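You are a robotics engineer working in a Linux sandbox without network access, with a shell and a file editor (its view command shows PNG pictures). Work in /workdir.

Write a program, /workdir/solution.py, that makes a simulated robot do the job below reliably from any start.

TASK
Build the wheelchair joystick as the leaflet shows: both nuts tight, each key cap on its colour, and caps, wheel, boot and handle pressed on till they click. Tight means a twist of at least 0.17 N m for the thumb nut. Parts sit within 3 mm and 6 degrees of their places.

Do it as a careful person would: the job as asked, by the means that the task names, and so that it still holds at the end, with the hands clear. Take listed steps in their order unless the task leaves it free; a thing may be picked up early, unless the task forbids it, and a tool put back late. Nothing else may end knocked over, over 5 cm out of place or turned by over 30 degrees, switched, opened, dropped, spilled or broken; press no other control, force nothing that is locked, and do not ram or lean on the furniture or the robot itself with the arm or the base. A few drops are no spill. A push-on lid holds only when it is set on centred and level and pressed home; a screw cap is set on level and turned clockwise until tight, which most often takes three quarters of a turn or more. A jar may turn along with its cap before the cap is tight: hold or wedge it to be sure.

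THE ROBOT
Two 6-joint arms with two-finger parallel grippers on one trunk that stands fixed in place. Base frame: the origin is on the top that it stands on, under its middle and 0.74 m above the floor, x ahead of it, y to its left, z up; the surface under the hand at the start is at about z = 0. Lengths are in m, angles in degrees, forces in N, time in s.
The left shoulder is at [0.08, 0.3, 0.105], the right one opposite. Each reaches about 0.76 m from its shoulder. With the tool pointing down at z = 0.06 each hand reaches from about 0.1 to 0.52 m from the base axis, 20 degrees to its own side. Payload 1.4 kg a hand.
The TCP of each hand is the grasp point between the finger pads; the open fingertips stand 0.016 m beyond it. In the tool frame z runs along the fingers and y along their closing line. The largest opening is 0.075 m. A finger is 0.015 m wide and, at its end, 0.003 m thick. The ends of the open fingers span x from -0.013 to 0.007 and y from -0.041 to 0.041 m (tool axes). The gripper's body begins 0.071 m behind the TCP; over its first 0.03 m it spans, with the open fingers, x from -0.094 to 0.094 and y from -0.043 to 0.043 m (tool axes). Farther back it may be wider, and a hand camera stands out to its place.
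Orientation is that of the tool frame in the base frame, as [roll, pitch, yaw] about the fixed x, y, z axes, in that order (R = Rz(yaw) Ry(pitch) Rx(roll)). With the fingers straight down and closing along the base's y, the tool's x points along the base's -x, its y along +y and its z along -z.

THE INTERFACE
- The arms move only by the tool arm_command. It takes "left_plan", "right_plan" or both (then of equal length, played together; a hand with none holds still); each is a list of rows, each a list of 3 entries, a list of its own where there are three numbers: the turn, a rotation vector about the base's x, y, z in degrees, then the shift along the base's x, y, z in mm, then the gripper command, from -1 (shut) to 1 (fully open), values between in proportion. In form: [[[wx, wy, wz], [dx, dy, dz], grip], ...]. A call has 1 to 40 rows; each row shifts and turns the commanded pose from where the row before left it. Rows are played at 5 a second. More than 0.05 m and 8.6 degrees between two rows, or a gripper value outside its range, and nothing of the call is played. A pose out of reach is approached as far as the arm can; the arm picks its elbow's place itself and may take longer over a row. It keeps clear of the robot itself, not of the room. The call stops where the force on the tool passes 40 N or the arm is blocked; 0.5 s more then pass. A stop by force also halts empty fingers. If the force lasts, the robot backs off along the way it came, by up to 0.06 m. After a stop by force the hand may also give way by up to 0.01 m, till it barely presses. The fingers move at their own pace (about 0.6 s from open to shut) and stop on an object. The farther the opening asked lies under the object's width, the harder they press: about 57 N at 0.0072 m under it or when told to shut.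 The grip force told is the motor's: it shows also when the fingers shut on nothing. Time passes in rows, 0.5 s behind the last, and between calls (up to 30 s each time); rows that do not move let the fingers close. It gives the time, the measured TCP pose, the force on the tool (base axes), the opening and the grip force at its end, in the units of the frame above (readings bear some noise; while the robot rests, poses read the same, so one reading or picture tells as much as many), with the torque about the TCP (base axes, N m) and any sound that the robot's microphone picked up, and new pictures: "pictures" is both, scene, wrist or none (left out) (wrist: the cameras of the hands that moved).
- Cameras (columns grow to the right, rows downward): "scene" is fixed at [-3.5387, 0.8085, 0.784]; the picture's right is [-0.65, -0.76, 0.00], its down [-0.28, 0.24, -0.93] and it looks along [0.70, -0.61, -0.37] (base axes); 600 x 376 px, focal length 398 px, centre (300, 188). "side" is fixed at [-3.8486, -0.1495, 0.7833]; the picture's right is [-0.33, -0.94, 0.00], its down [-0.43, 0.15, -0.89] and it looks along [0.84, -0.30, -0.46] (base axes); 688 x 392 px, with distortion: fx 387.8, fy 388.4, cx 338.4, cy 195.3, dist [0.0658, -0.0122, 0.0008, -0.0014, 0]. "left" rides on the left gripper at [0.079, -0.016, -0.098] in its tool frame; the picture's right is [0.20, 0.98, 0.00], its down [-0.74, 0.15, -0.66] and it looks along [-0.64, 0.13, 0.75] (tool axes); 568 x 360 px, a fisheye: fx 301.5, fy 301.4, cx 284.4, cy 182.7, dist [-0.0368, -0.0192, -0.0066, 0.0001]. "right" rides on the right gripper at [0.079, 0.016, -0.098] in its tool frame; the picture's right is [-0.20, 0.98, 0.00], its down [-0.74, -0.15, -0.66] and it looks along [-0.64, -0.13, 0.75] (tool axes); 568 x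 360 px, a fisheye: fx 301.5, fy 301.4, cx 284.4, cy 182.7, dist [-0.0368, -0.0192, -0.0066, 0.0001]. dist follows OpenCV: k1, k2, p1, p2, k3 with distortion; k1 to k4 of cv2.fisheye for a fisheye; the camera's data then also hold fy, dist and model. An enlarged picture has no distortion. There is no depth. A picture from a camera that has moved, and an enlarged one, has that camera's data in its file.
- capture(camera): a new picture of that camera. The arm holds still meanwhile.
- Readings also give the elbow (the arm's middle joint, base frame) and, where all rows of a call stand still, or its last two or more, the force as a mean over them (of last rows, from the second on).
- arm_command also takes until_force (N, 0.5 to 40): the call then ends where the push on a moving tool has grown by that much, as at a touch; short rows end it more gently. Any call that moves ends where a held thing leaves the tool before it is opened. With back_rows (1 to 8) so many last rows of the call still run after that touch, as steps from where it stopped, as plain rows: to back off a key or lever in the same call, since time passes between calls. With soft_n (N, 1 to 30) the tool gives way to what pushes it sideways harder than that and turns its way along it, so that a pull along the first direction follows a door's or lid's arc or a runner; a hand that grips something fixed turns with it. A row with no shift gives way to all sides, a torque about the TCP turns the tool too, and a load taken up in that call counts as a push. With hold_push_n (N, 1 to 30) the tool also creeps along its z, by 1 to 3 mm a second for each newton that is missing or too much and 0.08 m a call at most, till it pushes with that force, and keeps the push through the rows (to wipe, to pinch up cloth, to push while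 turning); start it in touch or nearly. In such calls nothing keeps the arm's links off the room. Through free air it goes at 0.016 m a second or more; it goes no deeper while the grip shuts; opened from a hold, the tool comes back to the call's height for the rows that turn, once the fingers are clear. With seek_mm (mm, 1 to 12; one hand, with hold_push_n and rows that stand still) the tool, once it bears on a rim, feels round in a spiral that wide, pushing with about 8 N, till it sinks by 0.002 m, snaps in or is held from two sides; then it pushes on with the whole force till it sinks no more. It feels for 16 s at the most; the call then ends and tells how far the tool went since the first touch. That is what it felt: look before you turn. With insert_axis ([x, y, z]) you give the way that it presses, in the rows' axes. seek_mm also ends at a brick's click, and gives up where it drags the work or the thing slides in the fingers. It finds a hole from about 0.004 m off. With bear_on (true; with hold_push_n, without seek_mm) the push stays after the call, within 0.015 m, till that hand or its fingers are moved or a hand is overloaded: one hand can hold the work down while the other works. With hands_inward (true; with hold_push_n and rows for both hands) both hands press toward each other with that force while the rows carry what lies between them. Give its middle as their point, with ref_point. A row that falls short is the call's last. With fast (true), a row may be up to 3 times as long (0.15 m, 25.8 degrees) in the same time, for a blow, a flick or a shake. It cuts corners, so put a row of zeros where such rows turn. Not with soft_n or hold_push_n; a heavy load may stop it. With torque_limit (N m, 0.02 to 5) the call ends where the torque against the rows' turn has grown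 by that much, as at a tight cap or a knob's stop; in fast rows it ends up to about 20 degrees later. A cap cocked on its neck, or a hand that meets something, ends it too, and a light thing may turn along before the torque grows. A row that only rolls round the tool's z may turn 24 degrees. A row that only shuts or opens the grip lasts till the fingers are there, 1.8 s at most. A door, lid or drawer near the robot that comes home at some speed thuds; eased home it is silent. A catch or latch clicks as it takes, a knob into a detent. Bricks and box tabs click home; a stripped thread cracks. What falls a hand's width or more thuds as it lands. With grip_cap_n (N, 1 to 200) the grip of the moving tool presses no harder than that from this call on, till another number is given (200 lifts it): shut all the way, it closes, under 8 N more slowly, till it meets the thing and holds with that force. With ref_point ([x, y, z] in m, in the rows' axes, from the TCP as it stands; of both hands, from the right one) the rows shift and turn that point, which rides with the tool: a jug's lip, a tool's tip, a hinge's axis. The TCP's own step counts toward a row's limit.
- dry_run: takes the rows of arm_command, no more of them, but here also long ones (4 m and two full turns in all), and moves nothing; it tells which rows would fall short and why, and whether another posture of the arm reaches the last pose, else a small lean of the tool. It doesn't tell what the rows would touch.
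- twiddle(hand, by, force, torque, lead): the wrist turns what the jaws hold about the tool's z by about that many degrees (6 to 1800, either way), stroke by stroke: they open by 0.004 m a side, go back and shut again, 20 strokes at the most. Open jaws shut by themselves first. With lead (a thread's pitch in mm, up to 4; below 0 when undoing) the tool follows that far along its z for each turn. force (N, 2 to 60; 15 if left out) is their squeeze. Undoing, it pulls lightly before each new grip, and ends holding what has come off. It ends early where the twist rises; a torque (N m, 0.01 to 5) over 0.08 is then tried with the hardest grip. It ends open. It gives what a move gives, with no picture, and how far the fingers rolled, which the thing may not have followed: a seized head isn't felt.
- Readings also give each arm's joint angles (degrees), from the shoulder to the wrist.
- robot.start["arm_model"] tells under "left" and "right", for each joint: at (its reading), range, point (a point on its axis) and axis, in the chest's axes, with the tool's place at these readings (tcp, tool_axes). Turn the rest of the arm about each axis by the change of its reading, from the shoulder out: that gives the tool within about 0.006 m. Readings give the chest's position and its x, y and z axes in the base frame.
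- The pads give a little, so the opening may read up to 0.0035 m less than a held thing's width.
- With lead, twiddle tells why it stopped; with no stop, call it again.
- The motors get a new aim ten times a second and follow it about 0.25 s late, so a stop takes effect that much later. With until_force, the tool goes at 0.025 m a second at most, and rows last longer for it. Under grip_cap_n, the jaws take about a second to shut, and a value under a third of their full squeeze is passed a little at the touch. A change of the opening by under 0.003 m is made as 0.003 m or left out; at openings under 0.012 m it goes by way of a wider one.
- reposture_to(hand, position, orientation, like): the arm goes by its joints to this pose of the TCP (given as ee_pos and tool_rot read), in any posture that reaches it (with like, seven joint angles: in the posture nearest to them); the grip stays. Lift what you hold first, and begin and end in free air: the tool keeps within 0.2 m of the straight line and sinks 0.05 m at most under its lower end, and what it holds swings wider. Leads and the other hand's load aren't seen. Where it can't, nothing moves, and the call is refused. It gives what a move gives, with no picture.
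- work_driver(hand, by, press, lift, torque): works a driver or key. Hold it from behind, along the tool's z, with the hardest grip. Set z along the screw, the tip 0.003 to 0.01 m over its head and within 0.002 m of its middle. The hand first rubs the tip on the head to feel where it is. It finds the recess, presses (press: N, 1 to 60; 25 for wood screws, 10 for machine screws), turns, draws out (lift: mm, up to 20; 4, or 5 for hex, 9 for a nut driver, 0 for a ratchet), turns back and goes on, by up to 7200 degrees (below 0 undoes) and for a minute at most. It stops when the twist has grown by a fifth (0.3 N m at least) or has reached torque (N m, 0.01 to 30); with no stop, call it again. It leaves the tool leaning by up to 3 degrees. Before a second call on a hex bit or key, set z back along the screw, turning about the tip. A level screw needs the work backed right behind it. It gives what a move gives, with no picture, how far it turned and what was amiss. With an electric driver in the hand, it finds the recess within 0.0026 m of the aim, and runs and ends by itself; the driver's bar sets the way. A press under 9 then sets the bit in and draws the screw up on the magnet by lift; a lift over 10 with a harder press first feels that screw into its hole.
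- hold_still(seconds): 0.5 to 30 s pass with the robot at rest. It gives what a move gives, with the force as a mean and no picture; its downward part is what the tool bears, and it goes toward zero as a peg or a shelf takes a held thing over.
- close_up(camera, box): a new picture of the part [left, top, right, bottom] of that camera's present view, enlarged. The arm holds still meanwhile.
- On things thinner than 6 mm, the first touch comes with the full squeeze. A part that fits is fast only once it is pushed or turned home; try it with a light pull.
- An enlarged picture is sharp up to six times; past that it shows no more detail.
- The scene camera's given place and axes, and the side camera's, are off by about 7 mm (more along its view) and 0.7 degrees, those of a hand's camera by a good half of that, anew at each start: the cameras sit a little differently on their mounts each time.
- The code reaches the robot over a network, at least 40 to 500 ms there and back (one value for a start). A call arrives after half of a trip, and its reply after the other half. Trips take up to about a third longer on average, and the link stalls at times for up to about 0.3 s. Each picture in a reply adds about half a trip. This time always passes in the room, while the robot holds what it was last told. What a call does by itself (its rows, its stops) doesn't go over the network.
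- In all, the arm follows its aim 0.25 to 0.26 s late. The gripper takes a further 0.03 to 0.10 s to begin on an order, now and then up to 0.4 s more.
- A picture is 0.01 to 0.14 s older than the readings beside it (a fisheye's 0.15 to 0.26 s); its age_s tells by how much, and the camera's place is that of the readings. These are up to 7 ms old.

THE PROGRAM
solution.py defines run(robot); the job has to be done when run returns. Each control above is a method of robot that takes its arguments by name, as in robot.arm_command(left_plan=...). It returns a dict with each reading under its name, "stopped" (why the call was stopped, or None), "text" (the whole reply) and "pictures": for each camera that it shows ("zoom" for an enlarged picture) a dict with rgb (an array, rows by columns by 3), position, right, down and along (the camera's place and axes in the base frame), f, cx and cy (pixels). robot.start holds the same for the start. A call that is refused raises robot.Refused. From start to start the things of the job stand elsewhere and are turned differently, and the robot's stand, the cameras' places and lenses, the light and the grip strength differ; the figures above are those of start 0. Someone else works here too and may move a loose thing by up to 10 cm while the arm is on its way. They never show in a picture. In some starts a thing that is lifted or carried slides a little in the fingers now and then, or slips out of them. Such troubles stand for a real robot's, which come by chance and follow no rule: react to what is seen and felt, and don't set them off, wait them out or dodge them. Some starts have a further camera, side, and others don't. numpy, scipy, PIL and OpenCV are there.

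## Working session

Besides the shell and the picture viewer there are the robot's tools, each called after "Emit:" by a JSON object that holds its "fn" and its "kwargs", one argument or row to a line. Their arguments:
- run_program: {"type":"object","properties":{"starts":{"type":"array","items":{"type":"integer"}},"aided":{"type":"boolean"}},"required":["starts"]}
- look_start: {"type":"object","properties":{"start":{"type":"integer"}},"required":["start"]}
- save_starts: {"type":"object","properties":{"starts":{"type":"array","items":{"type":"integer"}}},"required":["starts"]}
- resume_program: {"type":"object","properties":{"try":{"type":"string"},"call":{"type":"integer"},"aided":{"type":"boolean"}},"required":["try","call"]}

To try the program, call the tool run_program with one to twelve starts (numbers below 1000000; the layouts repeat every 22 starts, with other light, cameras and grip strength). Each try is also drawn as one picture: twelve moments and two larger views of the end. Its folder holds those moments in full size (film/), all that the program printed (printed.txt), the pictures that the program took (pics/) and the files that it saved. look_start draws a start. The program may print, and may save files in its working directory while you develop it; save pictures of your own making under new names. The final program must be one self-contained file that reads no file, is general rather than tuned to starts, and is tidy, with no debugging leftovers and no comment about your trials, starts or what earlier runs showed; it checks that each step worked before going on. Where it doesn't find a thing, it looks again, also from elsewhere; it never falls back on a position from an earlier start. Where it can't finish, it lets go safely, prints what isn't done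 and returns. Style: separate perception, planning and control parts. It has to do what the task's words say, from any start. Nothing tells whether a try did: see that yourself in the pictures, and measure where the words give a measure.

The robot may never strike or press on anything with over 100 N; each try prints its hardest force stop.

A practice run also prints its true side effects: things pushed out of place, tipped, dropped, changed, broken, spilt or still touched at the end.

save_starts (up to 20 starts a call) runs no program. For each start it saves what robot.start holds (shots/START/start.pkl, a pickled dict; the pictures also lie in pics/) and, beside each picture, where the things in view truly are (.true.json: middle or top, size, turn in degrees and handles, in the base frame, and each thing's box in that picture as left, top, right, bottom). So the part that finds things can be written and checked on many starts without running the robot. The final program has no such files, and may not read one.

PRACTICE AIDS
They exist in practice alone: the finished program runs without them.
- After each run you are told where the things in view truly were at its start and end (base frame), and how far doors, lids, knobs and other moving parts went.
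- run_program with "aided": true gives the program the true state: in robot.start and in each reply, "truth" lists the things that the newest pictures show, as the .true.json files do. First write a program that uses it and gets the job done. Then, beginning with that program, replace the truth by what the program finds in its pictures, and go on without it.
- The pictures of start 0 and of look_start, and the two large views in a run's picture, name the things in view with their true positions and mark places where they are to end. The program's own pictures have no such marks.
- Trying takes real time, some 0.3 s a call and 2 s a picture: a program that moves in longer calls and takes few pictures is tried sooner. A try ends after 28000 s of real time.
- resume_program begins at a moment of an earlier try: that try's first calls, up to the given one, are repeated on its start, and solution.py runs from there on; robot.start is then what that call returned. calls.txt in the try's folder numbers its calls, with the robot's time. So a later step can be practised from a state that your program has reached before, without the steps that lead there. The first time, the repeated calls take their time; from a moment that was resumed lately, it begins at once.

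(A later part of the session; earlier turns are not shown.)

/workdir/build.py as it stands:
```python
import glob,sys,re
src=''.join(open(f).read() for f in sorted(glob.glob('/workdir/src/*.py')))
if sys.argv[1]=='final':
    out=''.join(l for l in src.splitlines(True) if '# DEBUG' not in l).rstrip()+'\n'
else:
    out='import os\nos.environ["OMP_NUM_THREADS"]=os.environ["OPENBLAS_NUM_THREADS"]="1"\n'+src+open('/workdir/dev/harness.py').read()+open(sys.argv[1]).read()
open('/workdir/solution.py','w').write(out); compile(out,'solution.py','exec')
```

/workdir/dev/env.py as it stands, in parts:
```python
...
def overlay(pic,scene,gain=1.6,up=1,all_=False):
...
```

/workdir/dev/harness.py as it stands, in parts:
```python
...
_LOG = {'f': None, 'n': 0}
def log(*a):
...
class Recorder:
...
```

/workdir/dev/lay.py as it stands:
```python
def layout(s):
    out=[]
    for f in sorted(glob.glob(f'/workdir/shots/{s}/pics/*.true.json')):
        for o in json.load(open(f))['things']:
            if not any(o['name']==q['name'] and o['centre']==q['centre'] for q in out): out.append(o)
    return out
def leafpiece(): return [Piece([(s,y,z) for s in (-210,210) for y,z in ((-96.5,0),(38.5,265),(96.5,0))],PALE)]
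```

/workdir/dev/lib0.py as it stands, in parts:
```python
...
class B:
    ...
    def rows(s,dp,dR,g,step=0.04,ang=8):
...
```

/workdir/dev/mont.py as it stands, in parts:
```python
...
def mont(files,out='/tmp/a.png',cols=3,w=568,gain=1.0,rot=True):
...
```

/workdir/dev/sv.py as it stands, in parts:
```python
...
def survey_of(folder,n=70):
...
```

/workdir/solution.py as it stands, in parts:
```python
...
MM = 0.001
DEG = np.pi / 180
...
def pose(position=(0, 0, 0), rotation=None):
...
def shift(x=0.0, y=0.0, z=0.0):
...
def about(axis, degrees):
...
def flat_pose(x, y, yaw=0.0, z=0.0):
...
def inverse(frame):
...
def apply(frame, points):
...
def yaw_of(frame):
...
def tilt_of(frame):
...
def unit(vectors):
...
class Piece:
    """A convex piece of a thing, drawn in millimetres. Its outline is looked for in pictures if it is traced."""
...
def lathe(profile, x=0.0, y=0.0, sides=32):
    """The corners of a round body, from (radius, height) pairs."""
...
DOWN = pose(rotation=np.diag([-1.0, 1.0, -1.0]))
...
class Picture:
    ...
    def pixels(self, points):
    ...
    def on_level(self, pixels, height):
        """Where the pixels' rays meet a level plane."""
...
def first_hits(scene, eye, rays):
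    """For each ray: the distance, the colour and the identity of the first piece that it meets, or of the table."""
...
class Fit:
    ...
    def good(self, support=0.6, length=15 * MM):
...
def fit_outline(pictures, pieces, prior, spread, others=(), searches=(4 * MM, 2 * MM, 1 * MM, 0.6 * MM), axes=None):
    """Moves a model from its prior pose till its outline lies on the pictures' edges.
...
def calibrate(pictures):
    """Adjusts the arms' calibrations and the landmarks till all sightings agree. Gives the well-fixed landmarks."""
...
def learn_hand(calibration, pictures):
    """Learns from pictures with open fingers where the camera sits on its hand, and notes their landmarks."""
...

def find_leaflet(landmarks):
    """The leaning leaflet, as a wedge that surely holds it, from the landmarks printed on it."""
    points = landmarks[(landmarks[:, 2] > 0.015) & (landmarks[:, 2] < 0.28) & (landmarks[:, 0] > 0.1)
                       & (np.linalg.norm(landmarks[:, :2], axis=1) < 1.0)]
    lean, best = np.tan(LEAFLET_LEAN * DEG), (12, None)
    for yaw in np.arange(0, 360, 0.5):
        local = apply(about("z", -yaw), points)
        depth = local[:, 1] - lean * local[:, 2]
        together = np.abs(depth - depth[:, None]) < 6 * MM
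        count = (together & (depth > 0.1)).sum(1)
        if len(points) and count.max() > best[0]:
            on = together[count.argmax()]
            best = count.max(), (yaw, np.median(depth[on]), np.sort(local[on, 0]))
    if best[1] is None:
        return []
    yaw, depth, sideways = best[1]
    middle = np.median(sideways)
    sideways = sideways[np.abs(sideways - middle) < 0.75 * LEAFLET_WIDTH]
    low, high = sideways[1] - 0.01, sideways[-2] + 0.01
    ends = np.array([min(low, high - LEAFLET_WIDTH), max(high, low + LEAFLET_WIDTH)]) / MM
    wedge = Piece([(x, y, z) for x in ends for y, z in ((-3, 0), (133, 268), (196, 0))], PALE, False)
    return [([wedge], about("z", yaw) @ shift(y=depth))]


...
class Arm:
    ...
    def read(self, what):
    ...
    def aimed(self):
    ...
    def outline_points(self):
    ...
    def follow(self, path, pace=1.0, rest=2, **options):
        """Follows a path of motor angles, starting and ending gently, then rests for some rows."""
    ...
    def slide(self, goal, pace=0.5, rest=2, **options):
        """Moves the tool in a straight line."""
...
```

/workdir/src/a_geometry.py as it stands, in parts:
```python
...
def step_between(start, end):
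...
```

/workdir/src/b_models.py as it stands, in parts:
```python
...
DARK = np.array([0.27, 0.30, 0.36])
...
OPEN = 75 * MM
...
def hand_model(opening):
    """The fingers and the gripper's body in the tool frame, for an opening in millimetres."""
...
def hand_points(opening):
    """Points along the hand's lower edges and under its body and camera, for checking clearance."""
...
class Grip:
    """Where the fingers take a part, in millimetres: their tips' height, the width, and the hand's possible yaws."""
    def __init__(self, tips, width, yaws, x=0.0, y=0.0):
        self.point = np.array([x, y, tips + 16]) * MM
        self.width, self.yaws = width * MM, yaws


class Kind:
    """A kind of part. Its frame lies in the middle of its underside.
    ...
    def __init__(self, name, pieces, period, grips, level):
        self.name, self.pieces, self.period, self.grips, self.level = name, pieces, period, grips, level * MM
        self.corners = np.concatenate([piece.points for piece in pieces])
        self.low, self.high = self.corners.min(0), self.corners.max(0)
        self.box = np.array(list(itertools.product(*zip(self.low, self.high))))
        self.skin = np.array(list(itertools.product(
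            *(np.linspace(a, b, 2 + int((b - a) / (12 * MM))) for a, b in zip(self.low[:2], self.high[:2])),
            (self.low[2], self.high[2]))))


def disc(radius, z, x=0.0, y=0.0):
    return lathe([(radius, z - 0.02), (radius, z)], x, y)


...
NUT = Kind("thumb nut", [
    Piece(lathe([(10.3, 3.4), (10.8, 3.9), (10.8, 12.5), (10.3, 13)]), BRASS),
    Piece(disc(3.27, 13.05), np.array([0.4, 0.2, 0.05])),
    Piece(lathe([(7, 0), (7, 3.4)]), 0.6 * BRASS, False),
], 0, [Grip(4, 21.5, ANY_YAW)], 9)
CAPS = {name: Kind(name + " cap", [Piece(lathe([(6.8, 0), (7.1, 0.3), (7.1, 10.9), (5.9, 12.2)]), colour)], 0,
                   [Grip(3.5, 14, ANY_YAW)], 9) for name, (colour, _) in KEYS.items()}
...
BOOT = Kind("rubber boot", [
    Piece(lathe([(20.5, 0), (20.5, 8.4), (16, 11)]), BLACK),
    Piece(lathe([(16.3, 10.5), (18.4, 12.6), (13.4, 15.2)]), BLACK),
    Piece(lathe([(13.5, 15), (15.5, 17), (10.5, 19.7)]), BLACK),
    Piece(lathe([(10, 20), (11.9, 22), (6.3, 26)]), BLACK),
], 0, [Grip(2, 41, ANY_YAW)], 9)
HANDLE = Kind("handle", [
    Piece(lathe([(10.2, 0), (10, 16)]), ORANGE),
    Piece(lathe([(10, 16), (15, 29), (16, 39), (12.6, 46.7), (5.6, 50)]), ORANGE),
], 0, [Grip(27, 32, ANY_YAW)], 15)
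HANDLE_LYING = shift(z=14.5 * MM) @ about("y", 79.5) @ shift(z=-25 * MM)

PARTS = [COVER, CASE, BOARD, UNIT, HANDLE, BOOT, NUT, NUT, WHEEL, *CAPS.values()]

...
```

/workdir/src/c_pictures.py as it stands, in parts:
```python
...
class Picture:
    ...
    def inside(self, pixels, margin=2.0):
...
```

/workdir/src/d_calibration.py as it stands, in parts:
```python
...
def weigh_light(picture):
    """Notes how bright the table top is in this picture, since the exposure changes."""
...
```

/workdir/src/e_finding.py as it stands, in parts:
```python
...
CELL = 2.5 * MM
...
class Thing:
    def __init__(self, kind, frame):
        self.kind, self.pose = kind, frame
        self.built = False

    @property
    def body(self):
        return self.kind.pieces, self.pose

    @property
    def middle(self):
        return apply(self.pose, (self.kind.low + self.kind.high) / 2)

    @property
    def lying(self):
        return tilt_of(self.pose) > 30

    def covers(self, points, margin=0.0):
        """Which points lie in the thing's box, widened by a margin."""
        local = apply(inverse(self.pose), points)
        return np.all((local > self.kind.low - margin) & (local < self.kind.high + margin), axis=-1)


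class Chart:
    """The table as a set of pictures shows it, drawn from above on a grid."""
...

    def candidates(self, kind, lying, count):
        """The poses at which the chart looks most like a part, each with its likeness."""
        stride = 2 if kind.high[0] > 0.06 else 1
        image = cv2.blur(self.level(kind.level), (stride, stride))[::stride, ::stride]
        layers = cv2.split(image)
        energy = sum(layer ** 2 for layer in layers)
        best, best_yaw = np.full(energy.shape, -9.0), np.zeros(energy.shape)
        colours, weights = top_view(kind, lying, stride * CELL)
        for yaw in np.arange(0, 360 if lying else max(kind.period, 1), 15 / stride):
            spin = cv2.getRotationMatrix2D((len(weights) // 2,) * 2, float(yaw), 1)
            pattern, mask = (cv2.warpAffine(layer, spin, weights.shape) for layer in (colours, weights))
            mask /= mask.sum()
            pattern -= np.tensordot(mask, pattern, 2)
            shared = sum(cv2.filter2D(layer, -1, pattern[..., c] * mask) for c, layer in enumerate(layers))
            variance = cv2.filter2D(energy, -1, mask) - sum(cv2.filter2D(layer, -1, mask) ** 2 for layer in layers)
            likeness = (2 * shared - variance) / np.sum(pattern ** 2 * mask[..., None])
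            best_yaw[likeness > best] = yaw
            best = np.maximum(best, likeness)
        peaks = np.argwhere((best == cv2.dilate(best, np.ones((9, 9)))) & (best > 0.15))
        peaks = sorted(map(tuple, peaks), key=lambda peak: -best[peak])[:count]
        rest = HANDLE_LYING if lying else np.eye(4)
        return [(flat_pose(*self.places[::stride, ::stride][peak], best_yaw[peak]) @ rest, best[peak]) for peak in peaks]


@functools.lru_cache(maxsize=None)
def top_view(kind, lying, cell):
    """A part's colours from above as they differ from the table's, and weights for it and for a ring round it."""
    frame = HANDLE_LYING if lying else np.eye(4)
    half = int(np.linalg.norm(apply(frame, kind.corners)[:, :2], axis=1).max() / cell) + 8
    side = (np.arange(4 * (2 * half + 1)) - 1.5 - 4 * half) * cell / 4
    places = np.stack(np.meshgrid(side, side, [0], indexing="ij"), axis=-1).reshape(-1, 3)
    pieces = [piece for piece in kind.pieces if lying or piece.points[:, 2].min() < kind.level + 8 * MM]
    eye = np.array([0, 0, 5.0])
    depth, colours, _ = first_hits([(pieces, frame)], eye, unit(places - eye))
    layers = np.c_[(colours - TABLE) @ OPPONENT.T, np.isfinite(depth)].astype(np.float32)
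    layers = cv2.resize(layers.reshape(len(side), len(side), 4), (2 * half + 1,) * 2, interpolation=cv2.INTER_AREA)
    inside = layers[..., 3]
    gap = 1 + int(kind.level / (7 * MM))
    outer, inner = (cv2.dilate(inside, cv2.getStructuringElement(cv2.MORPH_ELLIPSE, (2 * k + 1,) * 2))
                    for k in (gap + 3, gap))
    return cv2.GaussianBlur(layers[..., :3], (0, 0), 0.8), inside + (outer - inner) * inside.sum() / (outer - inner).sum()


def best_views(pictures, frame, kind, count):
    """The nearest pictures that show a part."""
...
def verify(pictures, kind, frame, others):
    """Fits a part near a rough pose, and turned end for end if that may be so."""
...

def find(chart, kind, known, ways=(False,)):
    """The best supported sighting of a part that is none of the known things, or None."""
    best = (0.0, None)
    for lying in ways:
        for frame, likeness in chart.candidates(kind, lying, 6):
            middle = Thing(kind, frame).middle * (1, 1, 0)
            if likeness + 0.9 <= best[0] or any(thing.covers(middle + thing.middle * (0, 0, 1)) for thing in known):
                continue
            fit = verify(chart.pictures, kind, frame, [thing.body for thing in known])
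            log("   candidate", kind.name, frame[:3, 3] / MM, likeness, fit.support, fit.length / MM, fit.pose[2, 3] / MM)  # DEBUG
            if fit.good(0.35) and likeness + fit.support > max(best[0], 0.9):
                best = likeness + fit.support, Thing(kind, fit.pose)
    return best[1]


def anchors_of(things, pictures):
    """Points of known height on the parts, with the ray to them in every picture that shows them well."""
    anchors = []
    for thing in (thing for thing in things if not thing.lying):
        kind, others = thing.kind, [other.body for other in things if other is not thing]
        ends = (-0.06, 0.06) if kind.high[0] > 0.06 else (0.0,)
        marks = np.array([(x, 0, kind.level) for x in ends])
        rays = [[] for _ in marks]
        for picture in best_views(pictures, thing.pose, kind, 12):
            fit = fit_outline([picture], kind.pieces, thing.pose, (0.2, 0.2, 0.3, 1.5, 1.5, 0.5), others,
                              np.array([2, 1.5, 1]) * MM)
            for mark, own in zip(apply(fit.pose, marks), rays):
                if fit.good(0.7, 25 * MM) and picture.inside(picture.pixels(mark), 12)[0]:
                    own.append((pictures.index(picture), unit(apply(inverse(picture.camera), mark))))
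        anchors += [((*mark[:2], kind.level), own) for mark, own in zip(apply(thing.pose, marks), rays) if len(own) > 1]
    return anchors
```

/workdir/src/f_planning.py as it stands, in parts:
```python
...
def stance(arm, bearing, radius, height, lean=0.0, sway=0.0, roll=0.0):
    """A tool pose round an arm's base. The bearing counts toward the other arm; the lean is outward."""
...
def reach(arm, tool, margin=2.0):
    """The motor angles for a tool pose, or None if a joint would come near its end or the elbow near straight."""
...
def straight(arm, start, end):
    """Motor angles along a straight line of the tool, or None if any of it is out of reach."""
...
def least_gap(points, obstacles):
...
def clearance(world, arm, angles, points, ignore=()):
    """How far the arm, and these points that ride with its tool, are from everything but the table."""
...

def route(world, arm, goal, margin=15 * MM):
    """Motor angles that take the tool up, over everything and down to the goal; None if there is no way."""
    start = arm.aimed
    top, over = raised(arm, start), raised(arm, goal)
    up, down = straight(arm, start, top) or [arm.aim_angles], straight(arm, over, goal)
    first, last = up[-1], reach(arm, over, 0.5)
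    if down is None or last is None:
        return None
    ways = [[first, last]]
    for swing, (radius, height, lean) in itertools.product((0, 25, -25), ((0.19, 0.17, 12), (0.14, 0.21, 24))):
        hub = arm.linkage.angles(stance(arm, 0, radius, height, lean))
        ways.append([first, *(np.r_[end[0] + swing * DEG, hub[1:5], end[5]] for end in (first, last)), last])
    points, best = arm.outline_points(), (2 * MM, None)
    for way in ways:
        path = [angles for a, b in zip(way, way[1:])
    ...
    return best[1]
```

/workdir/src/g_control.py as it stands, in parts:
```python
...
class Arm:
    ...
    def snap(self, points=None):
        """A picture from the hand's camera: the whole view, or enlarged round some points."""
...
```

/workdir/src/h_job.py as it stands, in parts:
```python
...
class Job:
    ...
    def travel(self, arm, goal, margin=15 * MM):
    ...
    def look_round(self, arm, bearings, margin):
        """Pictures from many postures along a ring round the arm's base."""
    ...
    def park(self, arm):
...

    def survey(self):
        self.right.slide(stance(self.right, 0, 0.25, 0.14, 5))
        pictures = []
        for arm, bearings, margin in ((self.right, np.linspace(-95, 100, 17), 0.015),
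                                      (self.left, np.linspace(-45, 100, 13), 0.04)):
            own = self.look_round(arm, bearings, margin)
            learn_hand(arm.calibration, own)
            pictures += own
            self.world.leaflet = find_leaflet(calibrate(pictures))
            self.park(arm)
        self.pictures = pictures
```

```bash
cd /workdir; python3 - <<'E'
p='/workdir/src/e_finding.py'; s=open(p).read()
s=s.replace('''    @property
    def lying(self):
        return tilt_of(self.pose) > 30

''','')
s=s.replace("def candidates(self, kind, lying, count):","def candidates(self, kind, count):")
s=s.replace("stride = 2 if kind.high[0] > 0.06 else 1","stride = 2 if kind.high[0] > 0.015 else 1")
s=s.replace("top_view(kind, lying, stride * CELL)","top_view(kind, stride * CELL)")
s=s.replace("np.arange(0, 360 if lying else max(kind.period, 1), 15 / stride)","np.arange(0, max(kind.period, 1), 7.5 if kind.long else 18)")
s=s.replace('''        rest = HANDLE_LYING if lying else np.eye(4)
''','').replace("best_yaw[peak]) @ rest, best[peak])","best_yaw[peak]), best[peak])")
s=s.replace("def top_view(kind, lying, cell):","def top_view(kind, cell):").replace('''    frame = HANDLE_LYING if lying else np.eye(4)
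''','').replace("apply(frame, kind.corners)[:, :2]","kind.corners[:, :2]").replace("if lying or piece.points","if piece.points").replace("first_hits([(pieces, frame)], eye, unit(places - eye))","first_hits([(pieces, np.eye(4))], eye, unit(places - eye))")
i=s.index('def find(chart'); j=s.index('def anchors_of')
s=s[:i]+'''def find(chart, kinds, known):
    """The best supported sighting of a part, in any of its ways to rest, that is none of the known things."""
    best = (0.9, None)
    for kind in kinds:
        for frame, likeness in chart.candidates(kind, 6):
            if likeness + 0.9 <= best[0] or any(thing.covers((*frame[:2, 3], thing.middle[2])) for thing in known):
                continue
            fit = verify(chart.pictures, kind, frame, [thing.body for thing in known])
            log("   candidate", kind.name, frame[:3, 3] / MM, likeness, fit.support, fit.length / MM, fit.pose[2, 3] / MM)  # DEBUG
            if fit.good(0.35) and likeness + fit.support > best[0]:
                best = likeness + fit.support, Thing(kind, fit.pose)
    return best[1]


def rest_on_table(thing, pictures, others):
    """Fits a thing again now that the table's height is known well."""
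    views = best_views(pictures, thing.pose, thing.kind, 6)
    place = thing.pose[:3, 3]
    if views:
        place = views[0].on_level(views[0].pixels(place), 0.0)[0]
    thing.pose = fit_outline(views, thing.kind.pieces, flat_pose(*place[:2], yaw_of(thing.pose)),
                             (0.05, 0.05, 5, 4, 4, 0.3), others, np.array([4, 3, 2, 1.5]) * MM).pose


'''+s[j:]
s=s.replace("for thing in (thing for thing in things if not thing.lying):","for thing in things:").replace("if kind.high[0] > 0.06 else (0.0,)","if kind.long else (0.0,)")
open(p,'w').write(s)

p='/workdir/src/b_models.py'; s=open(p).read()
s=s.replace('''        self.point = np.array([x, y, tips + 16]) * MM
        self.width, self.yaws = width * MM, yaws
''','''        self.tips = np.array([x, y, tips]) * MM
        self.width, self.yaws = width * MM, yaws

    def tool(self, yaw, lean=0.0):
        """The tool's pose in the part's frame. It leans about the closing line, toward the fins if positive."""
        rise = 6 * MM * (np.cos(lean * DEG) + abs(np.sin(lean * DEG)))
        return pose(self.tips + (0, 0, rise)) @ about("z", yaw) @ about("y", -lean) @ DOWN @ shift(z=-10 * MM)
''')
s=s.replace('''        self.box = np''','''        self.long = self.high[0] > 0.06
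        self.upright, self.rest = self, np.eye(4)
        self.box = np''')
s=s.replace('''def disc(radius''','''def tipped(kind, rest, grips, level):
    """A kind as it lies on its side; rest is the upright kind's frame in the new one."""
    pieces = [Piece(apply(rest, piece.points) / MM, piece.colour, piece.traced) for piece in kind.pieces]
    result = Kind("lying " + kind.name, pieces, 360, grips, level)
    result.upright, result.rest = kind, rest
    return result


def disc(radius''')
s=s.replace('''HANDLE_LYING = shift(z=14.5 * MM) @ about("y", 79.5) @ shift(z=-25 * MM)
''','''LYING_HANDLE = tipped(HANDLE, shift(z=14.5 * MM) @ about("y", 79.5) @ shift(z=-25 * MM), [Grip(8, 32, (0, 180), 12)], 15)
''').replace("UNIT, HANDLE, BOOT","UNIT, LYING_HANDLE, BOOT")
open(p,'w').write(s)
E
cat > src/e_world.py <<'E'
class World:
    """What is known of the table top."""

    def __init__(self, arms):
        self.arms, self.things = arms, []
        post = [Piece(lathe([(55, 0), (55, 600)], sides=12), DARK, False)]
        self.mast = (post, np.eye(4))
        self.pedestals = {arm.name: ([Piece(lathe([(62, 0), (62, 150)], sides=12), DARK, False)],
                                     shift(*arm.linkage.base[:2])) for arm in arms}
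        self.leaflet = []
        self.places = self.bare = None

    @property
    def fixtures(self):
        return [self.mast, *self.pedestals.values(), *self.leaflet]

    def bodies(self, *but):
        return [thing.body for thing in self.things if thing not in but]

    def obstacles(self, arm, ignore=()):
        others = [(hand_model(round(OPEN / MM)), other.tool) for other in self.arms if other is not arm]
        return self.fixtures + others + self.bodies(arm.held, *ignore)

    def footprint(self, thing, margin=0.0):
        return thing.covers(np.dstack([self.places, np.full(self.places.shape[:2], thing.middle[2])]), margin)

    def learn_table(self, chart):
        """Notes where the table top is bare but for the parts."""
        bare, seen = chart.bare()
        self.places = chart.places
        for thing in self.things:
            bare |= self.footprint(thing, 6 * MM + 0.7 * min(thing.kind.high[2], 0.04)) & seen
        self.bare = cv2.medianBlur(bare.astype(np.uint8), 5) > 0

    def free_space(self, ignore=()):
        """A function that tells how far points on the table are from anything on it and from its edge."""
        free = self.bare.copy()
        for thing in self.things:
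            if thing not in ignore:
                free &= ~self.footprint(thing)
        room = cv2.distanceTransform(np.pad(free, 1).astype(np.uint8), cv2.DIST_L2, 5) * CELL

        def room_at(points):
            cells = np.clip((points[..., :2] - self.places[0, 0]) / CELL + 1.5, 0, np.array(room.shape) - 1).astype(int)
            return room[cells[..., 0], cells[..., 1]]

        return room_at


E
python3 - <<'E'
import subprocess
old=open('/workdir/runs/009_start4/solution.py').read()
i=old.index('def find_leaflet'); j=old.index('# ====',i)
open('/workdir/src/e_world.py','a').write(old[i:j])
p='/workdir/src/f_planning.py'; s=open(p).read()
s=s.replace('''def route(world''','''def way_out(world, arm, margin):
    """Motor angles that take a hand which stands right by the leaflet along the sheet, away from its middle."""
    points = arm.outline_points()
    for (wedge,), frame in world.leaflet:
        side = np.sign(apply(inverse(frame), arm.aimed[:3, 3])[0] - wedge.centre[0])
        for length in np.arange(0, 0.25, 0.02):
            goal = pose(frame[:3, 0] * side * length) @ arm.aimed
            if least_gap(apply(goal, points), world.leaflet) > margin:
                return straight(arm, arm.aimed, goal) if length else None
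    return None


def route(world''')
open(p,'w').write(s)
p='/workdir/src/h_job.py'; s=open(p).read()
i=s.index('    def survey(self):')
s=s[:i]+'''    def survey(self):
        """Calibrates both arms and finds the leaflet, the parts and the bare table."""
        world, pictures = self.world, []
        self.right.slide(stance(self.right, 0, 0.25, 0.14, 5))
        for arm, bearings, margin in ((self.right, np.linspace(-95, 100, 17), 0.015),
                                      (self.left, np.linspace(-45, 100, 13), 0.04)):
            escape = way_out(world, arm, margin)
            if escape:
                arm.follow(escape, 0.5)
            own = self.look_round(arm, bearings, margin)
            learn_hand(arm.calibration, own)
            pictures += own
            world.leaflet = find_leaflet(calibrate(pictures))
            self.park(arm)
        chart = Chart(pictures, world.fixtures)
        for kind in PARTS:
            world.things += filter(None, [find(chart, [kind], world.things)])
        before = [picture.camera for picture in pictures]
        world.leaflet = find_leaflet(calibrate(pictures, anchors_of(world.things, pictures)))
        for thing in world.things:
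            view = best_views(pictures, thing.pose, thing.kind, 1)[0]
            thing.pose = view.camera @ inverse(before[pictures.index(view)]) @ thing.pose
            rest_on_table(thing, pictures, world.bodies(thing))
        world.learn_table(Chart(pictures, world.fixtures))
        log("found", [(thing.kind.name, thing.pose[:3, 3] / MM) for thing in world.things])  # DEBUG


'''
open(p,'w').write(s)
E
cat >> dev/harness.py <<'E'
ALLKINDS = lambda: {v.name: v for v in list(globals().values()) + list(CAPS.values()) + [k for v in globals().values() if isinstance(v, dict) for l in v.values() if isinstance(l, (list, tuple)) for k in l] if isinstance(v, Kind)}
class _P(pickle.Pickler):
    def persistent_id(s, o):
        if isinstance(o, Kind): return ('kind', o.name)
        if isinstance(o, (Recorder, Replay)): return ('robot', 0)
        if isinstance(o, type) and globals().get(o.__name__) is o: return ('class', o.__name__)
        if isinstance(o, dict) and 'pictures' in o and o['pictures']: return ('reply', {k: v for k, v in o.items() if k != 'pictures'})
def dump_state(job, name=None):
    name = name or f"state_{_LOG['n']}.pkl"
    with open(name, 'wb') as f: _P(f).dump(job)
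    log('STATE', name)
def load_state(path, robot):
    class L(pickle.Unpickler):
        def persistent_load(s, i): return {'kind': lambda: ALLKINDS()[i[1]], 'robot': lambda: robot, 'class': lambda: globals()[i[1]], 'reply': lambda: i[1]}[i[0]]()
    return L(open(path, 'rb')).load()
def resume(robot, path):
    return load_state('/workdir/runs/' + path, Recorder(robot, int(path.split('_')[-1][:-4])))
def truth(job, *names):
    r = job.right.robot.last
    return [(t['name'], t['centre'], t['yaw'], t['tilt'], t['foot_top_z']) for t in r.get('truth', []) if not names or any(n in t['name'] for n in names)]
E
cat > dev/x_survey.py <<'E'
def run(robot):
    t=time.process_time(); job=Job(Recorder(robot)); job.survey(); log('cpu',time.process_time()-t); dump_state(job)
    print(len(job.world.things),'found')
E
python3 build.py dev/x_survey.py
```

```text
(no output)
```

Emit:
{"fn": "run_program", "kwargs": {
  "starts": [0,7,9,17],
  "aided": true
}}

```text
start 0: the program ran to its end; ended at 144 s after 60 calls; force stops 0; side effects: none; picture: runs/010_start0/film.png
truly, at the start (base frame, m): joystick case middle [0.325, -0.176, 0.028], turned -42.0 degrees; stick unit middle [0.326, 0.008, 0.043], turned -148.0 degrees; circuit board middle [0.197, -0.264, 0.01], turned -77.0 degrees; joystick cover middle [0.17, 0.143, 0.01], turned 47.0 degrees; thumb nut middle [0.382, -0.024, 0.007], turned 34.0 degrees; key cap middle [0.542, -0.228, 0.006], turned -103.0 degrees; key cap middle [0.278, -0.427, 0.006], turned 45.0 degrees; key cap middle [0.234, -0.186, 0.006], turned -28.0 degrees; speed wheel middle [0.341, -0.057, 0.008], turned -101.0 degrees; rubber boot middle [0.424, -0.304, 0.013], turned 68.0 degrees; stick handle middle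 [0.522, -0.163, 0.014], turned -64.0 degrees; calculator middle [0.24, 0.382, 0.01], turned -53.0 degrees; joystick leaflet middle [0.555, 0.013, 0.133], turned -47.0 degrees
truly, at the end (base frame, m): joystick case middle [0.325, -0.176, 0.028], turned -42.0 degrees; stick unit middle [0.326, 0.008, 0.043], turned -148.0 degrees; circuit board middle [0.197, -0.264, 0.01], turned -77.0 degrees; joystick cover middle [0.17, 0.143, 0.01], turned 47.0 degrees; thumb nut middle [0.146, -0.341, 0.007], turned 114.0 degrees; thumb nut middle [0.382, -0.024, 0.007], turned 34.0 degrees; key cap middle [0.542, -0.228, 0.006], turned -103.0 degrees; key cap middle [0.278, -0.427, 0.006], turned 45.0 degrees; key cap middle [0.234, -0.186, 0.006], turned -28.0 degrees; speed wheel middle [0.341, -0.057, 0.008], turned -101.0 degrees; rubber boot middle [0.424, -0.304, 0.013], turned 68.0 degrees; stick handle middle [0.522, -0.163, 0.014], turned -64.0 degrees; calculator middle [0.24, 0.382, 0.01], turned -53.0 degrees
12 found

start 7: the program ran to its end; ended at 117 s after 48 calls; force stops 0; side effects: none; picture: runs/010_start7/film.png
truly, at the start (base frame, m): joystick case middle [0.263, -0.191, 0.028], turned -44.0 degrees; stick unit middle [0.333, -0.138, 0.043], turned 125.0 degrees; circuit board middle [0.232, -0.366, 0.01], turned -41.0 degrees; joystick cover middle [0.148, 0.028, 0.01], turned 142.0 degrees; thumb nut middle [0.269, -0.067, 0.007], turned -107.0 degrees; thumb nut middle [0.435, -0.204, 0.007], turned 27.0 degrees; key cap middle [0.327, -0.3, 0.006], turned 16.0 degrees; key cap middle [0.441, -0.331, 0.006], turned 60.0 degrees; key cap middle [0.39, -0.235, 0.006], turned -57.0 degrees; speed wheel middle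 [0.346, -0.358, 0.008], turned -69.0 degrees; rubber boot middle [0.63, -0.267, 0.013], turned 127.0 degrees; stick handle middle [0.425, -0.267, 0.014], turned 57.0 degrees; calculator middle [0.24, 0.382, 0.01], turned -53.0 degrees; joystick leaflet middle [0.456, 0.076, 0.133], turned -41.0 degrees
truly, at the end (base frame, m): joystick case middle [0.263, -0.191, 0.028], turned -44.0 degrees; stick unit middle [0.333, -0.138, 0.043], turned 125.0 degrees; circuit board middle [0.232, -0.366, 0.01], turned -41.0 degrees; joystick cover middle [0.148, 0.028, 0.01], turned 142.0 degrees; thumb nut middle [0.269, -0.067, 0.007], turned -107.0 degrees; thumb nut middle [0.435, -0.204, 0.007], turned 27.0 degrees; key cap middle [0.327, -0.3, 0.006], turned 16.0 degrees; key cap middle [0.441, -0.331, 0.006], turned 60.0 degrees; key cap middle [0.39, -0.235, 0.006], turned -57.0 degrees; speed wheel middle [0.346, -0.358, 0.008], turned -69.0 degrees; rubber boot middle [0.63, -0.267, 0.013], turned 127.0 degrees; stick handle middle [0.425, -0.267, 0.014], turned 57.0 degrees; calculator middle [0.24, 0.382, 0.01], turned -53.0 degrees; joystick leaflet middle [0.456, 0.076, 0.133], turned -41.0 degrees
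12 found

start 9: the program ran to its end; ended at 146 s after 60 calls; force stops 0; side effects: none; picture: runs/010_start9/film.png
truly, at the start (base frame, m): joystick case middle [0.356, -0.21, 0.028], turned -49.0 degrees; stick unit middle [0.121, 0.028, 0.043], turned -40.0 degrees; circuit board middle [0.358, -0.056, 0.01], turned -143.0 degrees; joystick cover middle [0.239, 0.023, 0.01], turned 123.0 degrees; thumb nut middle [0.23, -0.127, 0.007], turned -3.0 degrees; thumb nut middle [0.559, -0.333, 0.007], turned 116.0 degrees; key cap middle [0.245, -0.275, 0.006], turned 140.0 degrees; key cap middle [0.203, -0.288, 0.006], turned 67.0 degrees; speed wheel middle [0.421, -0.378, 0.008], turned -140.0 degrees; rubber boot middle [0.187, -0.347, 0.013], turned 124.0 degrees; stick handle middle [0.495, -0.393, 0.014], turned -46.0 degrees; calculator middle [0.24, 0.382, 0.01], turned -53.0 degrees; joystick leaflet middle [0.542, 0.02, 0.133], turned -33.0 degrees
truly, at the end (base frame, m): joystick case middle [0.356, -0.21, 0.028], turned -49.0 degrees; stick unit middle [0.121, 0.028, 0.043], turned -40.0 degrees; circuit board middle [0.358, -0.056, 0.01], turned -143.0 degrees; joystick cover middle [0.239, 0.023, 0.01], turned 123.0 degrees; thumb nut middle [0.23, -0.127, 0.007], turned -3.0 degrees; key cap middle [0.245, -0.275, 0.006], turned 140.0 degrees; key cap middle [0.203, -0.288, 0.006], turned 67.0 degrees; key cap middle [0.168, -0.202, 0.006], turned -19.0 degrees; rubber boot middle [0.187, -0.347, 0.013], turned 124.0 degrees; stick handle middle [0.495, -0.393, 0.014], turned -46.0 degrees; calculator middle [0.24, 0.382, 0.01], turned -53.0 degrees
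12 found

start 17: the program ran to its end; ended at 140 s after 59 calls; force stops 0; side effects: none; picture: runs/010_start17/film.png
truly, at the start (base frame, m): joystick case middle [0.279, -0.299, 0.028], turned -26.0 degrees; stick unit middle [0.415, -0.164, 0.043], turned -68.0 degrees; circuit board middle [0.009, -0.149, 0.01], turned 117.0 degrees; joystick cover middle [0.303, -0.077, 0.01], turned -35.0 degrees; thumb nut middle [0.408, -0.362, 0.007], turned -57.0 degrees; key cap middle [0.519, -0.315, 0.006], turned 50.0 degrees; key cap middle [0.414, -0.238, 0.006], turned -153.0 degrees; speed wheel middle [0.432, -0.273, 0.008], turned 45.0 degrees; rubber boot middle [0.347, -0.646, 0.013], turned 25.0 degrees; stick handle middle [0.218, -0.442, 0.014], turned -44.0 degrees; calculator middle [0.24, 0.311, 0.01], turned -53.0 degrees; joystick leaflet middle [0.53, -0.033, 0.133], turned -53.0 degrees
truly, at the end (base frame, m): joystick case middle [0.279, -0.299, 0.028], turned -26.0 degrees; stick unit middle [0.415, -0.164, 0.043], turned -68.0 degrees; circuit board middle [0.009, -0.149, 0.01], turned 117.0 degrees; joystick cover middle [0.303, -0.077, 0.01], turned -35.0 degrees; key cap middle [0.519, -0.315, 0.006], turned 50.0 degrees; key cap middle [0.637, -0.493, 0.006], turned -52.0 degrees; key cap middle [0.414, -0.238, 0.006], turned -153.0 degrees; speed wheel middle [0.432, -0.273, 0.008], turned 45.0 degrees; rubber boot middle [0.347, -0.646, 0.013], turned 25.0 degrees; stick handle middle [0.218, -0.442, 0.014], turned -44.0 degrees; calculator middle [0.24, 0.311, 0.01], turned -53.0 degrees
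12 found
```

```bash
cd /workdir; grep -c . runs/010_start7/log.txt; grep "left reply" runs/010_start7/log.txt | cut -c1-150; grep -h cpu runs/010*/log.txt; cat >> src/f_planning.py <<'E'
HOVER = 16 * MM
LEANS = (0, 12, 22, 32)


class Grasp:
    """A way for an arm to take a thing: the tool's pose in the thing's frame, and the fingers' opening."""

    def __init__(self, arm, grip, yaw, lean):
        self.arm, self.grip, self.yaw, self.lean = arm, grip, yaw, lean
        self.tool = grip.tool(yaw, lean)
        self.opening = min(grip.width + 22 * MM, OPEN)


def above(tool, rise, lean=0.0):
    """The pose from which the hand comes down to a tool pose; a leaning hand comes in part along its fingers."""
    way = unit(np.array([0, 0, 1.0]) - (tool[:3, 2] if lean else 0))
    return pose(way * rise / way[2]) @ tool


def hover_height(kind, grip):
    return kind.high[2] - grip.tips[2] + HOVER


def hand_room(world, arm, tool, opening, rise, lean=0.0, ignore=()):
    """The least clearance of a hand that comes down to a pose; negative if it cannot get there."""
    points = hand_points(opening)
    stages = [reach(arm, above(tool, height, lean)) for height in (0, rise / 3, rise)]
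    if any(angles is None for angles in stages):
        return -1.0
    body = apply(tool, points[points[:, 2] < -20 * MM])[:, 2].min() - 4 * MM
    return min(body, *(clearance(world, arm, angles, points, ignore) for angles in stages))


def grasp_cost(world, thing, grasp, frame):
    """What speaks against taking a thing, or setting it down, in this way at a place; infinite if it cannot be done."""
    tool, rise = frame @ grasp.tool, hover_height(thing.kind, grasp.grip)
    room = hand_room(world, grasp.arm, tool, grasp.opening, rise, grasp.lean, [thing])
    if room < 2.5 * MM:
        return np.inf
    angles = reach(grasp.arm, tool)
    return (3 * max(1 - room / (14 * MM), 0) ** 2 + abs(grasp.lean) / 25 + (angles[5] / (130 * DEG)) ** 2
            + 0.3 * thing.kind.grips.index(grasp.grip) + 2 * max(1 - (angles[2] - grasp.arm.linkage.crank) / (35 * DEG), 0))


def grasps_for(world, thing, arms, leans=LEANS):
    """The possible grasps of a thing where it stands, each with its cost, the best first."""
    rated = []
    for arm, grip, lean in itertools.product(arms, thing.kind.grips, leans):
        for yaw, narrower in itertools.product(grip.yaws, (0, 10 * MM)):
            grasp = Grasp(arm, grip, yaw, lean)
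            grasp.opening -= narrower
            if narrower and rated and rated[-1][0] < 1:
                continue
            rated.append((grasp_cost(world, thing, grasp, thing.pose) + narrower / (15 * MM), grasp))
    return sorted((entry for entry in rated if entry[0] < np.inf), key=lambda entry: entry[0])


E
cat > dev/t_grasp.py <<'E'
exec(open('/workdir/dev/env.py').read())
for f in sys.argv[1:]:
    job=load_state(f,None); t=time.time()
    for th in job.world.things:
        out=''
        for a in job.arms:
            g=grasps_for(job.world,th,[a]); out+=f' | {a.name} r={np.linalg.norm(th.pose[:2,3]-a.linkage.base[:2]):.2f} n={len(g)}'+(f' best {g[0][0]:.1f} lean {g[0][1].lean}' if g else '')
        print(f'{th.kind.name:14s}',out)
    print(time.time()-t)
E
python3 dev/t_grasp.py runs/010_start0/state*.pkl runs/010_start17/state*.pkl
```

```text
45
[37] left reply t=88.3 z=119.6 lag=[-0.19  0.06  0.2   1.52  0.49  0.25] F=[-0.5 -2.2 -1.1] Tz=[-0.01 -0.03  0.03] w=75 gf=0.1 stop=None 
[38] left reply t=91.0 z=140.7 lag=[0.03 0.27 0.04 0.66 0.09 0.65] F=[0.5 0.3 0.5] Tz=[0.02 0.03 0.03] w=75 gf=0.1 stop=None 
[40] left reply t=94.3 z=218.6 lag=[-0.33  0.33 -0.09  0.52 -0.47 -1.38] F=[-0.7  0.5 -0.2] Tz=[ 0.02 -0.03 -0.02] w=75 gf=0.2 stop=None 
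[42] left reply t=101.2 z=219.4 lag=[-0.1   0.02  0.21  0.42 -1.04 -0.58] F=[ 1.6 -0.6 -0.7] Tz=[-0.02 -0.01  0.  ] w=75 gf=0.1 stop=None 
[44] left reply t=104.2 z=140.5 lag=[0.1  0.13 0.12 0.07 0.76 0.45] F=[ 0.6 -2.   0.9] Tz=[ 0.02 -0.02  0.03] w=75 gf=0.0 stop=None 
[46] left reply t=108.0 z=219.4 lag=[ 0.13  0.12  0.12  0.32 -0.65 -0.58] F=[-0.9  0.1 -0.2] Tz=[-0.03 -0.01  0.  ] w=75 gf=0.0 stop=None 
[48] left reply t=116.7 z=160.5 lag=[-0.1  -0.04 -0.25  0.19 -1.26  0.54] F=[0.3 0.2 0.9] Tz=[ 0.02  0.   -0.03] w=75 gf=0.0 stop=None 
[60] cpu 55.092
[59] cpu 57.459
[48] cpu 53.679
[60] cpu 56.503
cover           | right r=0.45 n=24 best 0.3 lean 0 | left r=0.19 n=61 best 0.3 lean 0
case            | right r=0.28 n=52 best 0.2 lean 0 | left r=0.54 n=14 best 1.2 lean 22
circuit board   | right r=0.13 n=10 best 0.5 lean 0 | left r=0.58 n=2 best 1.6 lean 32
stick unit      | right r=0.40 n=74 best 0.0 lean 0 | left r=0.39 n=55 best 0.2 lean 0
lying handle    | right r=0.47 n=5 best 0.3 lean 0 | left r=0.65 n=0
rubber boot     | right r=0.35 n=77 best 0.0 lean 0 | left r=0.70 n=0
thumb nut       | right r=0.41 n=51 best 0.9 lean 12 | left r=0.46 n=12 best 1.7 lean 12
thumb nut       | right r=0.08 n=0 | left r=0.65 n=0
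speed wheel     | right r=0.36 n=69 best 0.2 lean 0 | left r=0.45 n=48 best 0.4 lean 0
green cap       | right r=0.20 n=91 best 0.5 lean 12 | left r=0.52 n=40 best 1.1 lean 22
yellow cap      | right r=0.24 n=85 best 0.0 lean 0 | left r=0.76 n=0
red cap         | right r=0.47 n=68 best 0.4 lean 0 | left r=0.71 n=0
24.199652194976807
cover           | right r=0.32 n=62 best 0.3 lean 0 | left r=0.44 n=30 best 0.0 lean 0
case            | right r=0.21 n=27 best 0.0 lean 0 | left r=0.63 n=0
circuit board   | right r=0.17 n=11 best 0.3 lean 0 | left r=0.45 n=0
stick unit      | right r=0.37 n=80 best 0.0 lean 0 | left r=0.58 n=2 best 1.9 lean 32
lying handle    | right r=0.20 n=2 best 0.0 lean 0 | left r=0.75 n=0
rubber boot     | right r=0.44 n=84 best 0.0 lean 0 | left r=0.98 n=0
thumb nut       | right r=0.34 n=82 best 0.0 lean 0 | left r=0.74 n=0
thumb nut       | right r=0.43 n=88 best 0.0 lean 0 | left r=0.82 n=0
speed wheel     | right r=0.36 n=79 best 0.0 lean 0 | left r=0.68 n=0
green cap       | right r=0.35 n=73 best 0.8 lean 12 | left r=0.64 n=0
yellow cap      | right r=0.59 n=8 best 1.7 lean 32 | left r=0.97 n=0
red cap         | right r=0.44 n=75 best 0.0 lean 0 | left r=0.76 n=0
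20.539735317230225
```

```bash
cd /workdir; cat > /tmp/t.py <<'E'
exec(open('/workdir/dev/sv.py').read())
job0=load_state('runs/010_start0/state_60.pkl',None)
job,P,T=survey_of('runs/010_start0')
ims=[]
for h,o in (('left','right'),('right','left')):
    cal=getattr(job0,h).calibration
    for p in P[h]:
        p.calibration=cal; cal.place(p); weigh_light(p)
        for base in ('right','left'):
            b=np.r_[getattr(job0,base).linkage.base[:2],0.05]
            u=p.pixels(b)
            if p.inside(u,25)[0] and base!=h:
                im=overlay(p,[job0.world.pedestals[base]],up=4,all_=True); c=(u[0]*4).astype(int); im=np.pad(im,((300,300),(300,300),(0,0)))
                ims.append(im[c[1]:c[1]+600,c[0]:c[0]+600])
print(len(ims)); mont(ims[:6],cols=3,w=500)
E
python3 /tmp/t.py
```

```text
8
```

View /tmp/a.png

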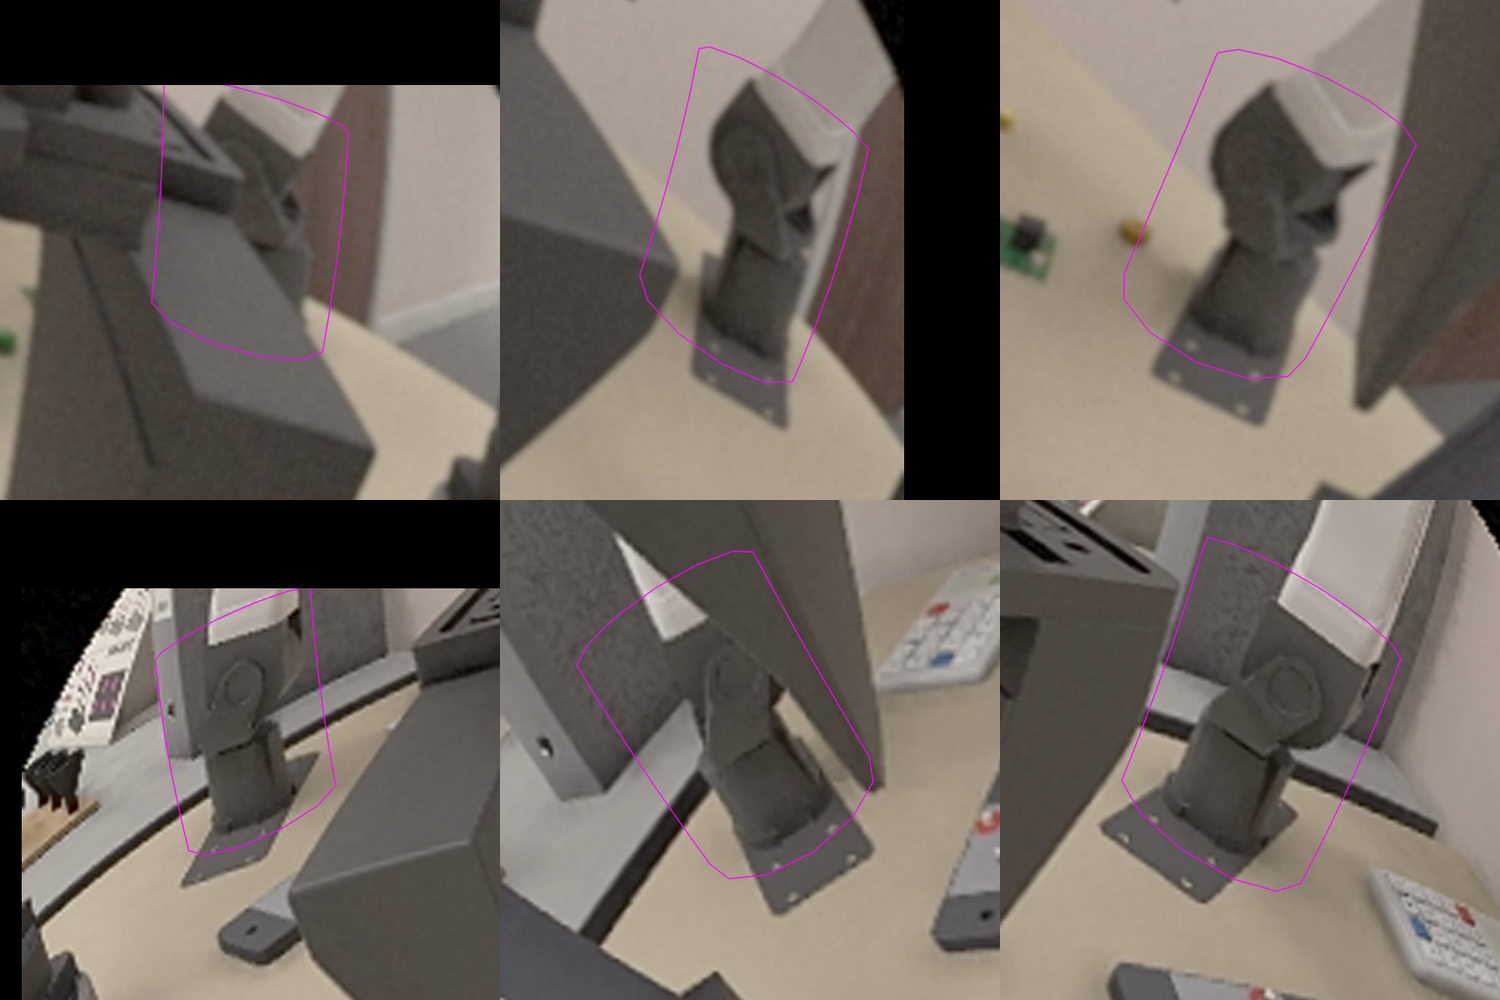

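```bash
cd /workdir; cat > dev/x1.py <<'E'
def run(robot):
    job=resume(robot,'010_start0/state_60.pkl'); a=job.right; R=a.robot
    def dry(poses):
        aim=a.aim; rows=[]
        for p in poses:
            st=step_between(aim,p); aim=p; rows.append([(st[:3]/DEG).tolist(),(st[3:]/MM).tolist(),0.2])
        return R.dry_run(right_plan=rows)
    g=NUT.grips[0]
    for yaw,lean in [(0,0),(0,-15),(0,-30),(0,-40),(90,0),(90,20),(90,-20),(-90,0),(60,-20),(60,-35),(110,0),(110,20),(110,35)]:
        radii=np.arange(0.2,0.045,-0.005)
        r=dry([flat_pose(0.06,-0.3,-20)@shift(x)@g.tool(yaw,lean) for x in radii])
        log(yaw,lean,{k:v for k,v in r.items() if k not in('pictures','truth','text')} if (yaw,lean)==(0,0) else '',r['text'][:600].replace('\n',' / '))
    for roll in (0,90):
        job.travel(a,stance(a,75,0.25,0.14,0,0,roll))
        job.travel(job.left,stance(job.left,62,0.17,0.21,30))
        p=job.left.snap(apply(a.tool,[(-.1,-.06,-.2),(.1,.06,.02),(.1,-.06,-.2),(-.1,.06,0)])); pickle.dump((p,a.tool),open(f'hand{roll}.pkl','wb'))
E
python3 build.py dev/x1.py
```

```text
(no output)
```

Emit:
{"fn": "resume_program", "kwargs": {
  "try": "010_start0",
  "call": 60,
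  "aided": true
}}

```text
start 0: the program crashed; ended at 156 s after 16 calls; force stops 0; side effects: none; picture: runs/011_start0/film.png
truly, at the start (base frame, m): joystick case middle [0.325, -0.176, 0.028], turned -42.0 degrees; stick unit middle [0.326, 0.008, 0.043], turned -148.0 degrees; circuit board middle [0.197, -0.264, 0.01], turned -77.0 degrees; joystick cover middle [0.17, 0.143, 0.01], turned 47.0 degrees; thumb nut middle [0.382, -0.024, 0.007], turned 34.0 degrees; key cap middle [0.542, -0.228, 0.006], turned -103.0 degrees; key cap middle [0.278, -0.427, 0.006], turned 45.0 degrees; key cap middle [0.234, -0.186, 0.006], turned -28.0 degrees; speed wheel middle [0.341, -0.057, 0.008], turned -101.0 degrees; rubber boot middle [0.424, -0.304, 0.013], turned 68.0 degrees; stick handle middle [0.522, -0.163, 0.014], turned -64.0 degrees; calculator middle [0.24, 0.382, 0.01], turned -53.0 degrees; joystick leaflet middle [0.555, 0.013, 0.133], turned -47.0 degrees
truly, at the end (base frame, m): joystick case middle [0.325, -0.176, 0.028], turned -42.0 degrees; stick unit middle [0.326, 0.008, 0.043], turned -148.0 degrees; circuit board middle [0.197, -0.264, 0.01], turned -77.0 degrees; joystick cover middle [0.17, 0.143, 0.01], turned 47.0 degrees; thumb nut middle [0.146, -0.341, 0.007], turned 114.0 degrees; thumb nut middle [0.382, -0.024, 0.007], turned 34.0 degrees; key cap middle [0.542, -0.228, 0.006], turned -103.0 degrees; key cap middle [0.234, -0.186, 0.006], turned -28.0 degrees; speed wheel middle [0.341, -0.057, 0.008], turned -101.0 degrees; rubber boot middle [0.424, -0.304, 0.013], turned 68.0 degrees; stick handle middle [0.522, -0.163, 0.014], turned -64.0 degrees; calculator middle [0.24, 0.382, 0.01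], turned -53.0 degrees; joystick leaflet middle [0.555, 0.013, 0.133], turned -47.0 degrees
Traceback (most recent call last):
  File "solution.py", line 1471, in run
    p=job.left.snap(apply(a.tool,[(-.1,-.06,-.2),(.1,.06,.02),(.1,-.06,-.2),(-.1,.06,0)])); pickle.dump((p,a.tool),open(f'hand{roll}.pkl','wb'))
                                                                                            ~~~~~~~~~~~^^^^^^^^^^^^^^^^^^^^^^^^^^^^^^^^^^^^^^^^^
_pickle.PicklingError: Can't pickle <class '<run_path>.Picture'>: import of module '<run_path>' failed
```

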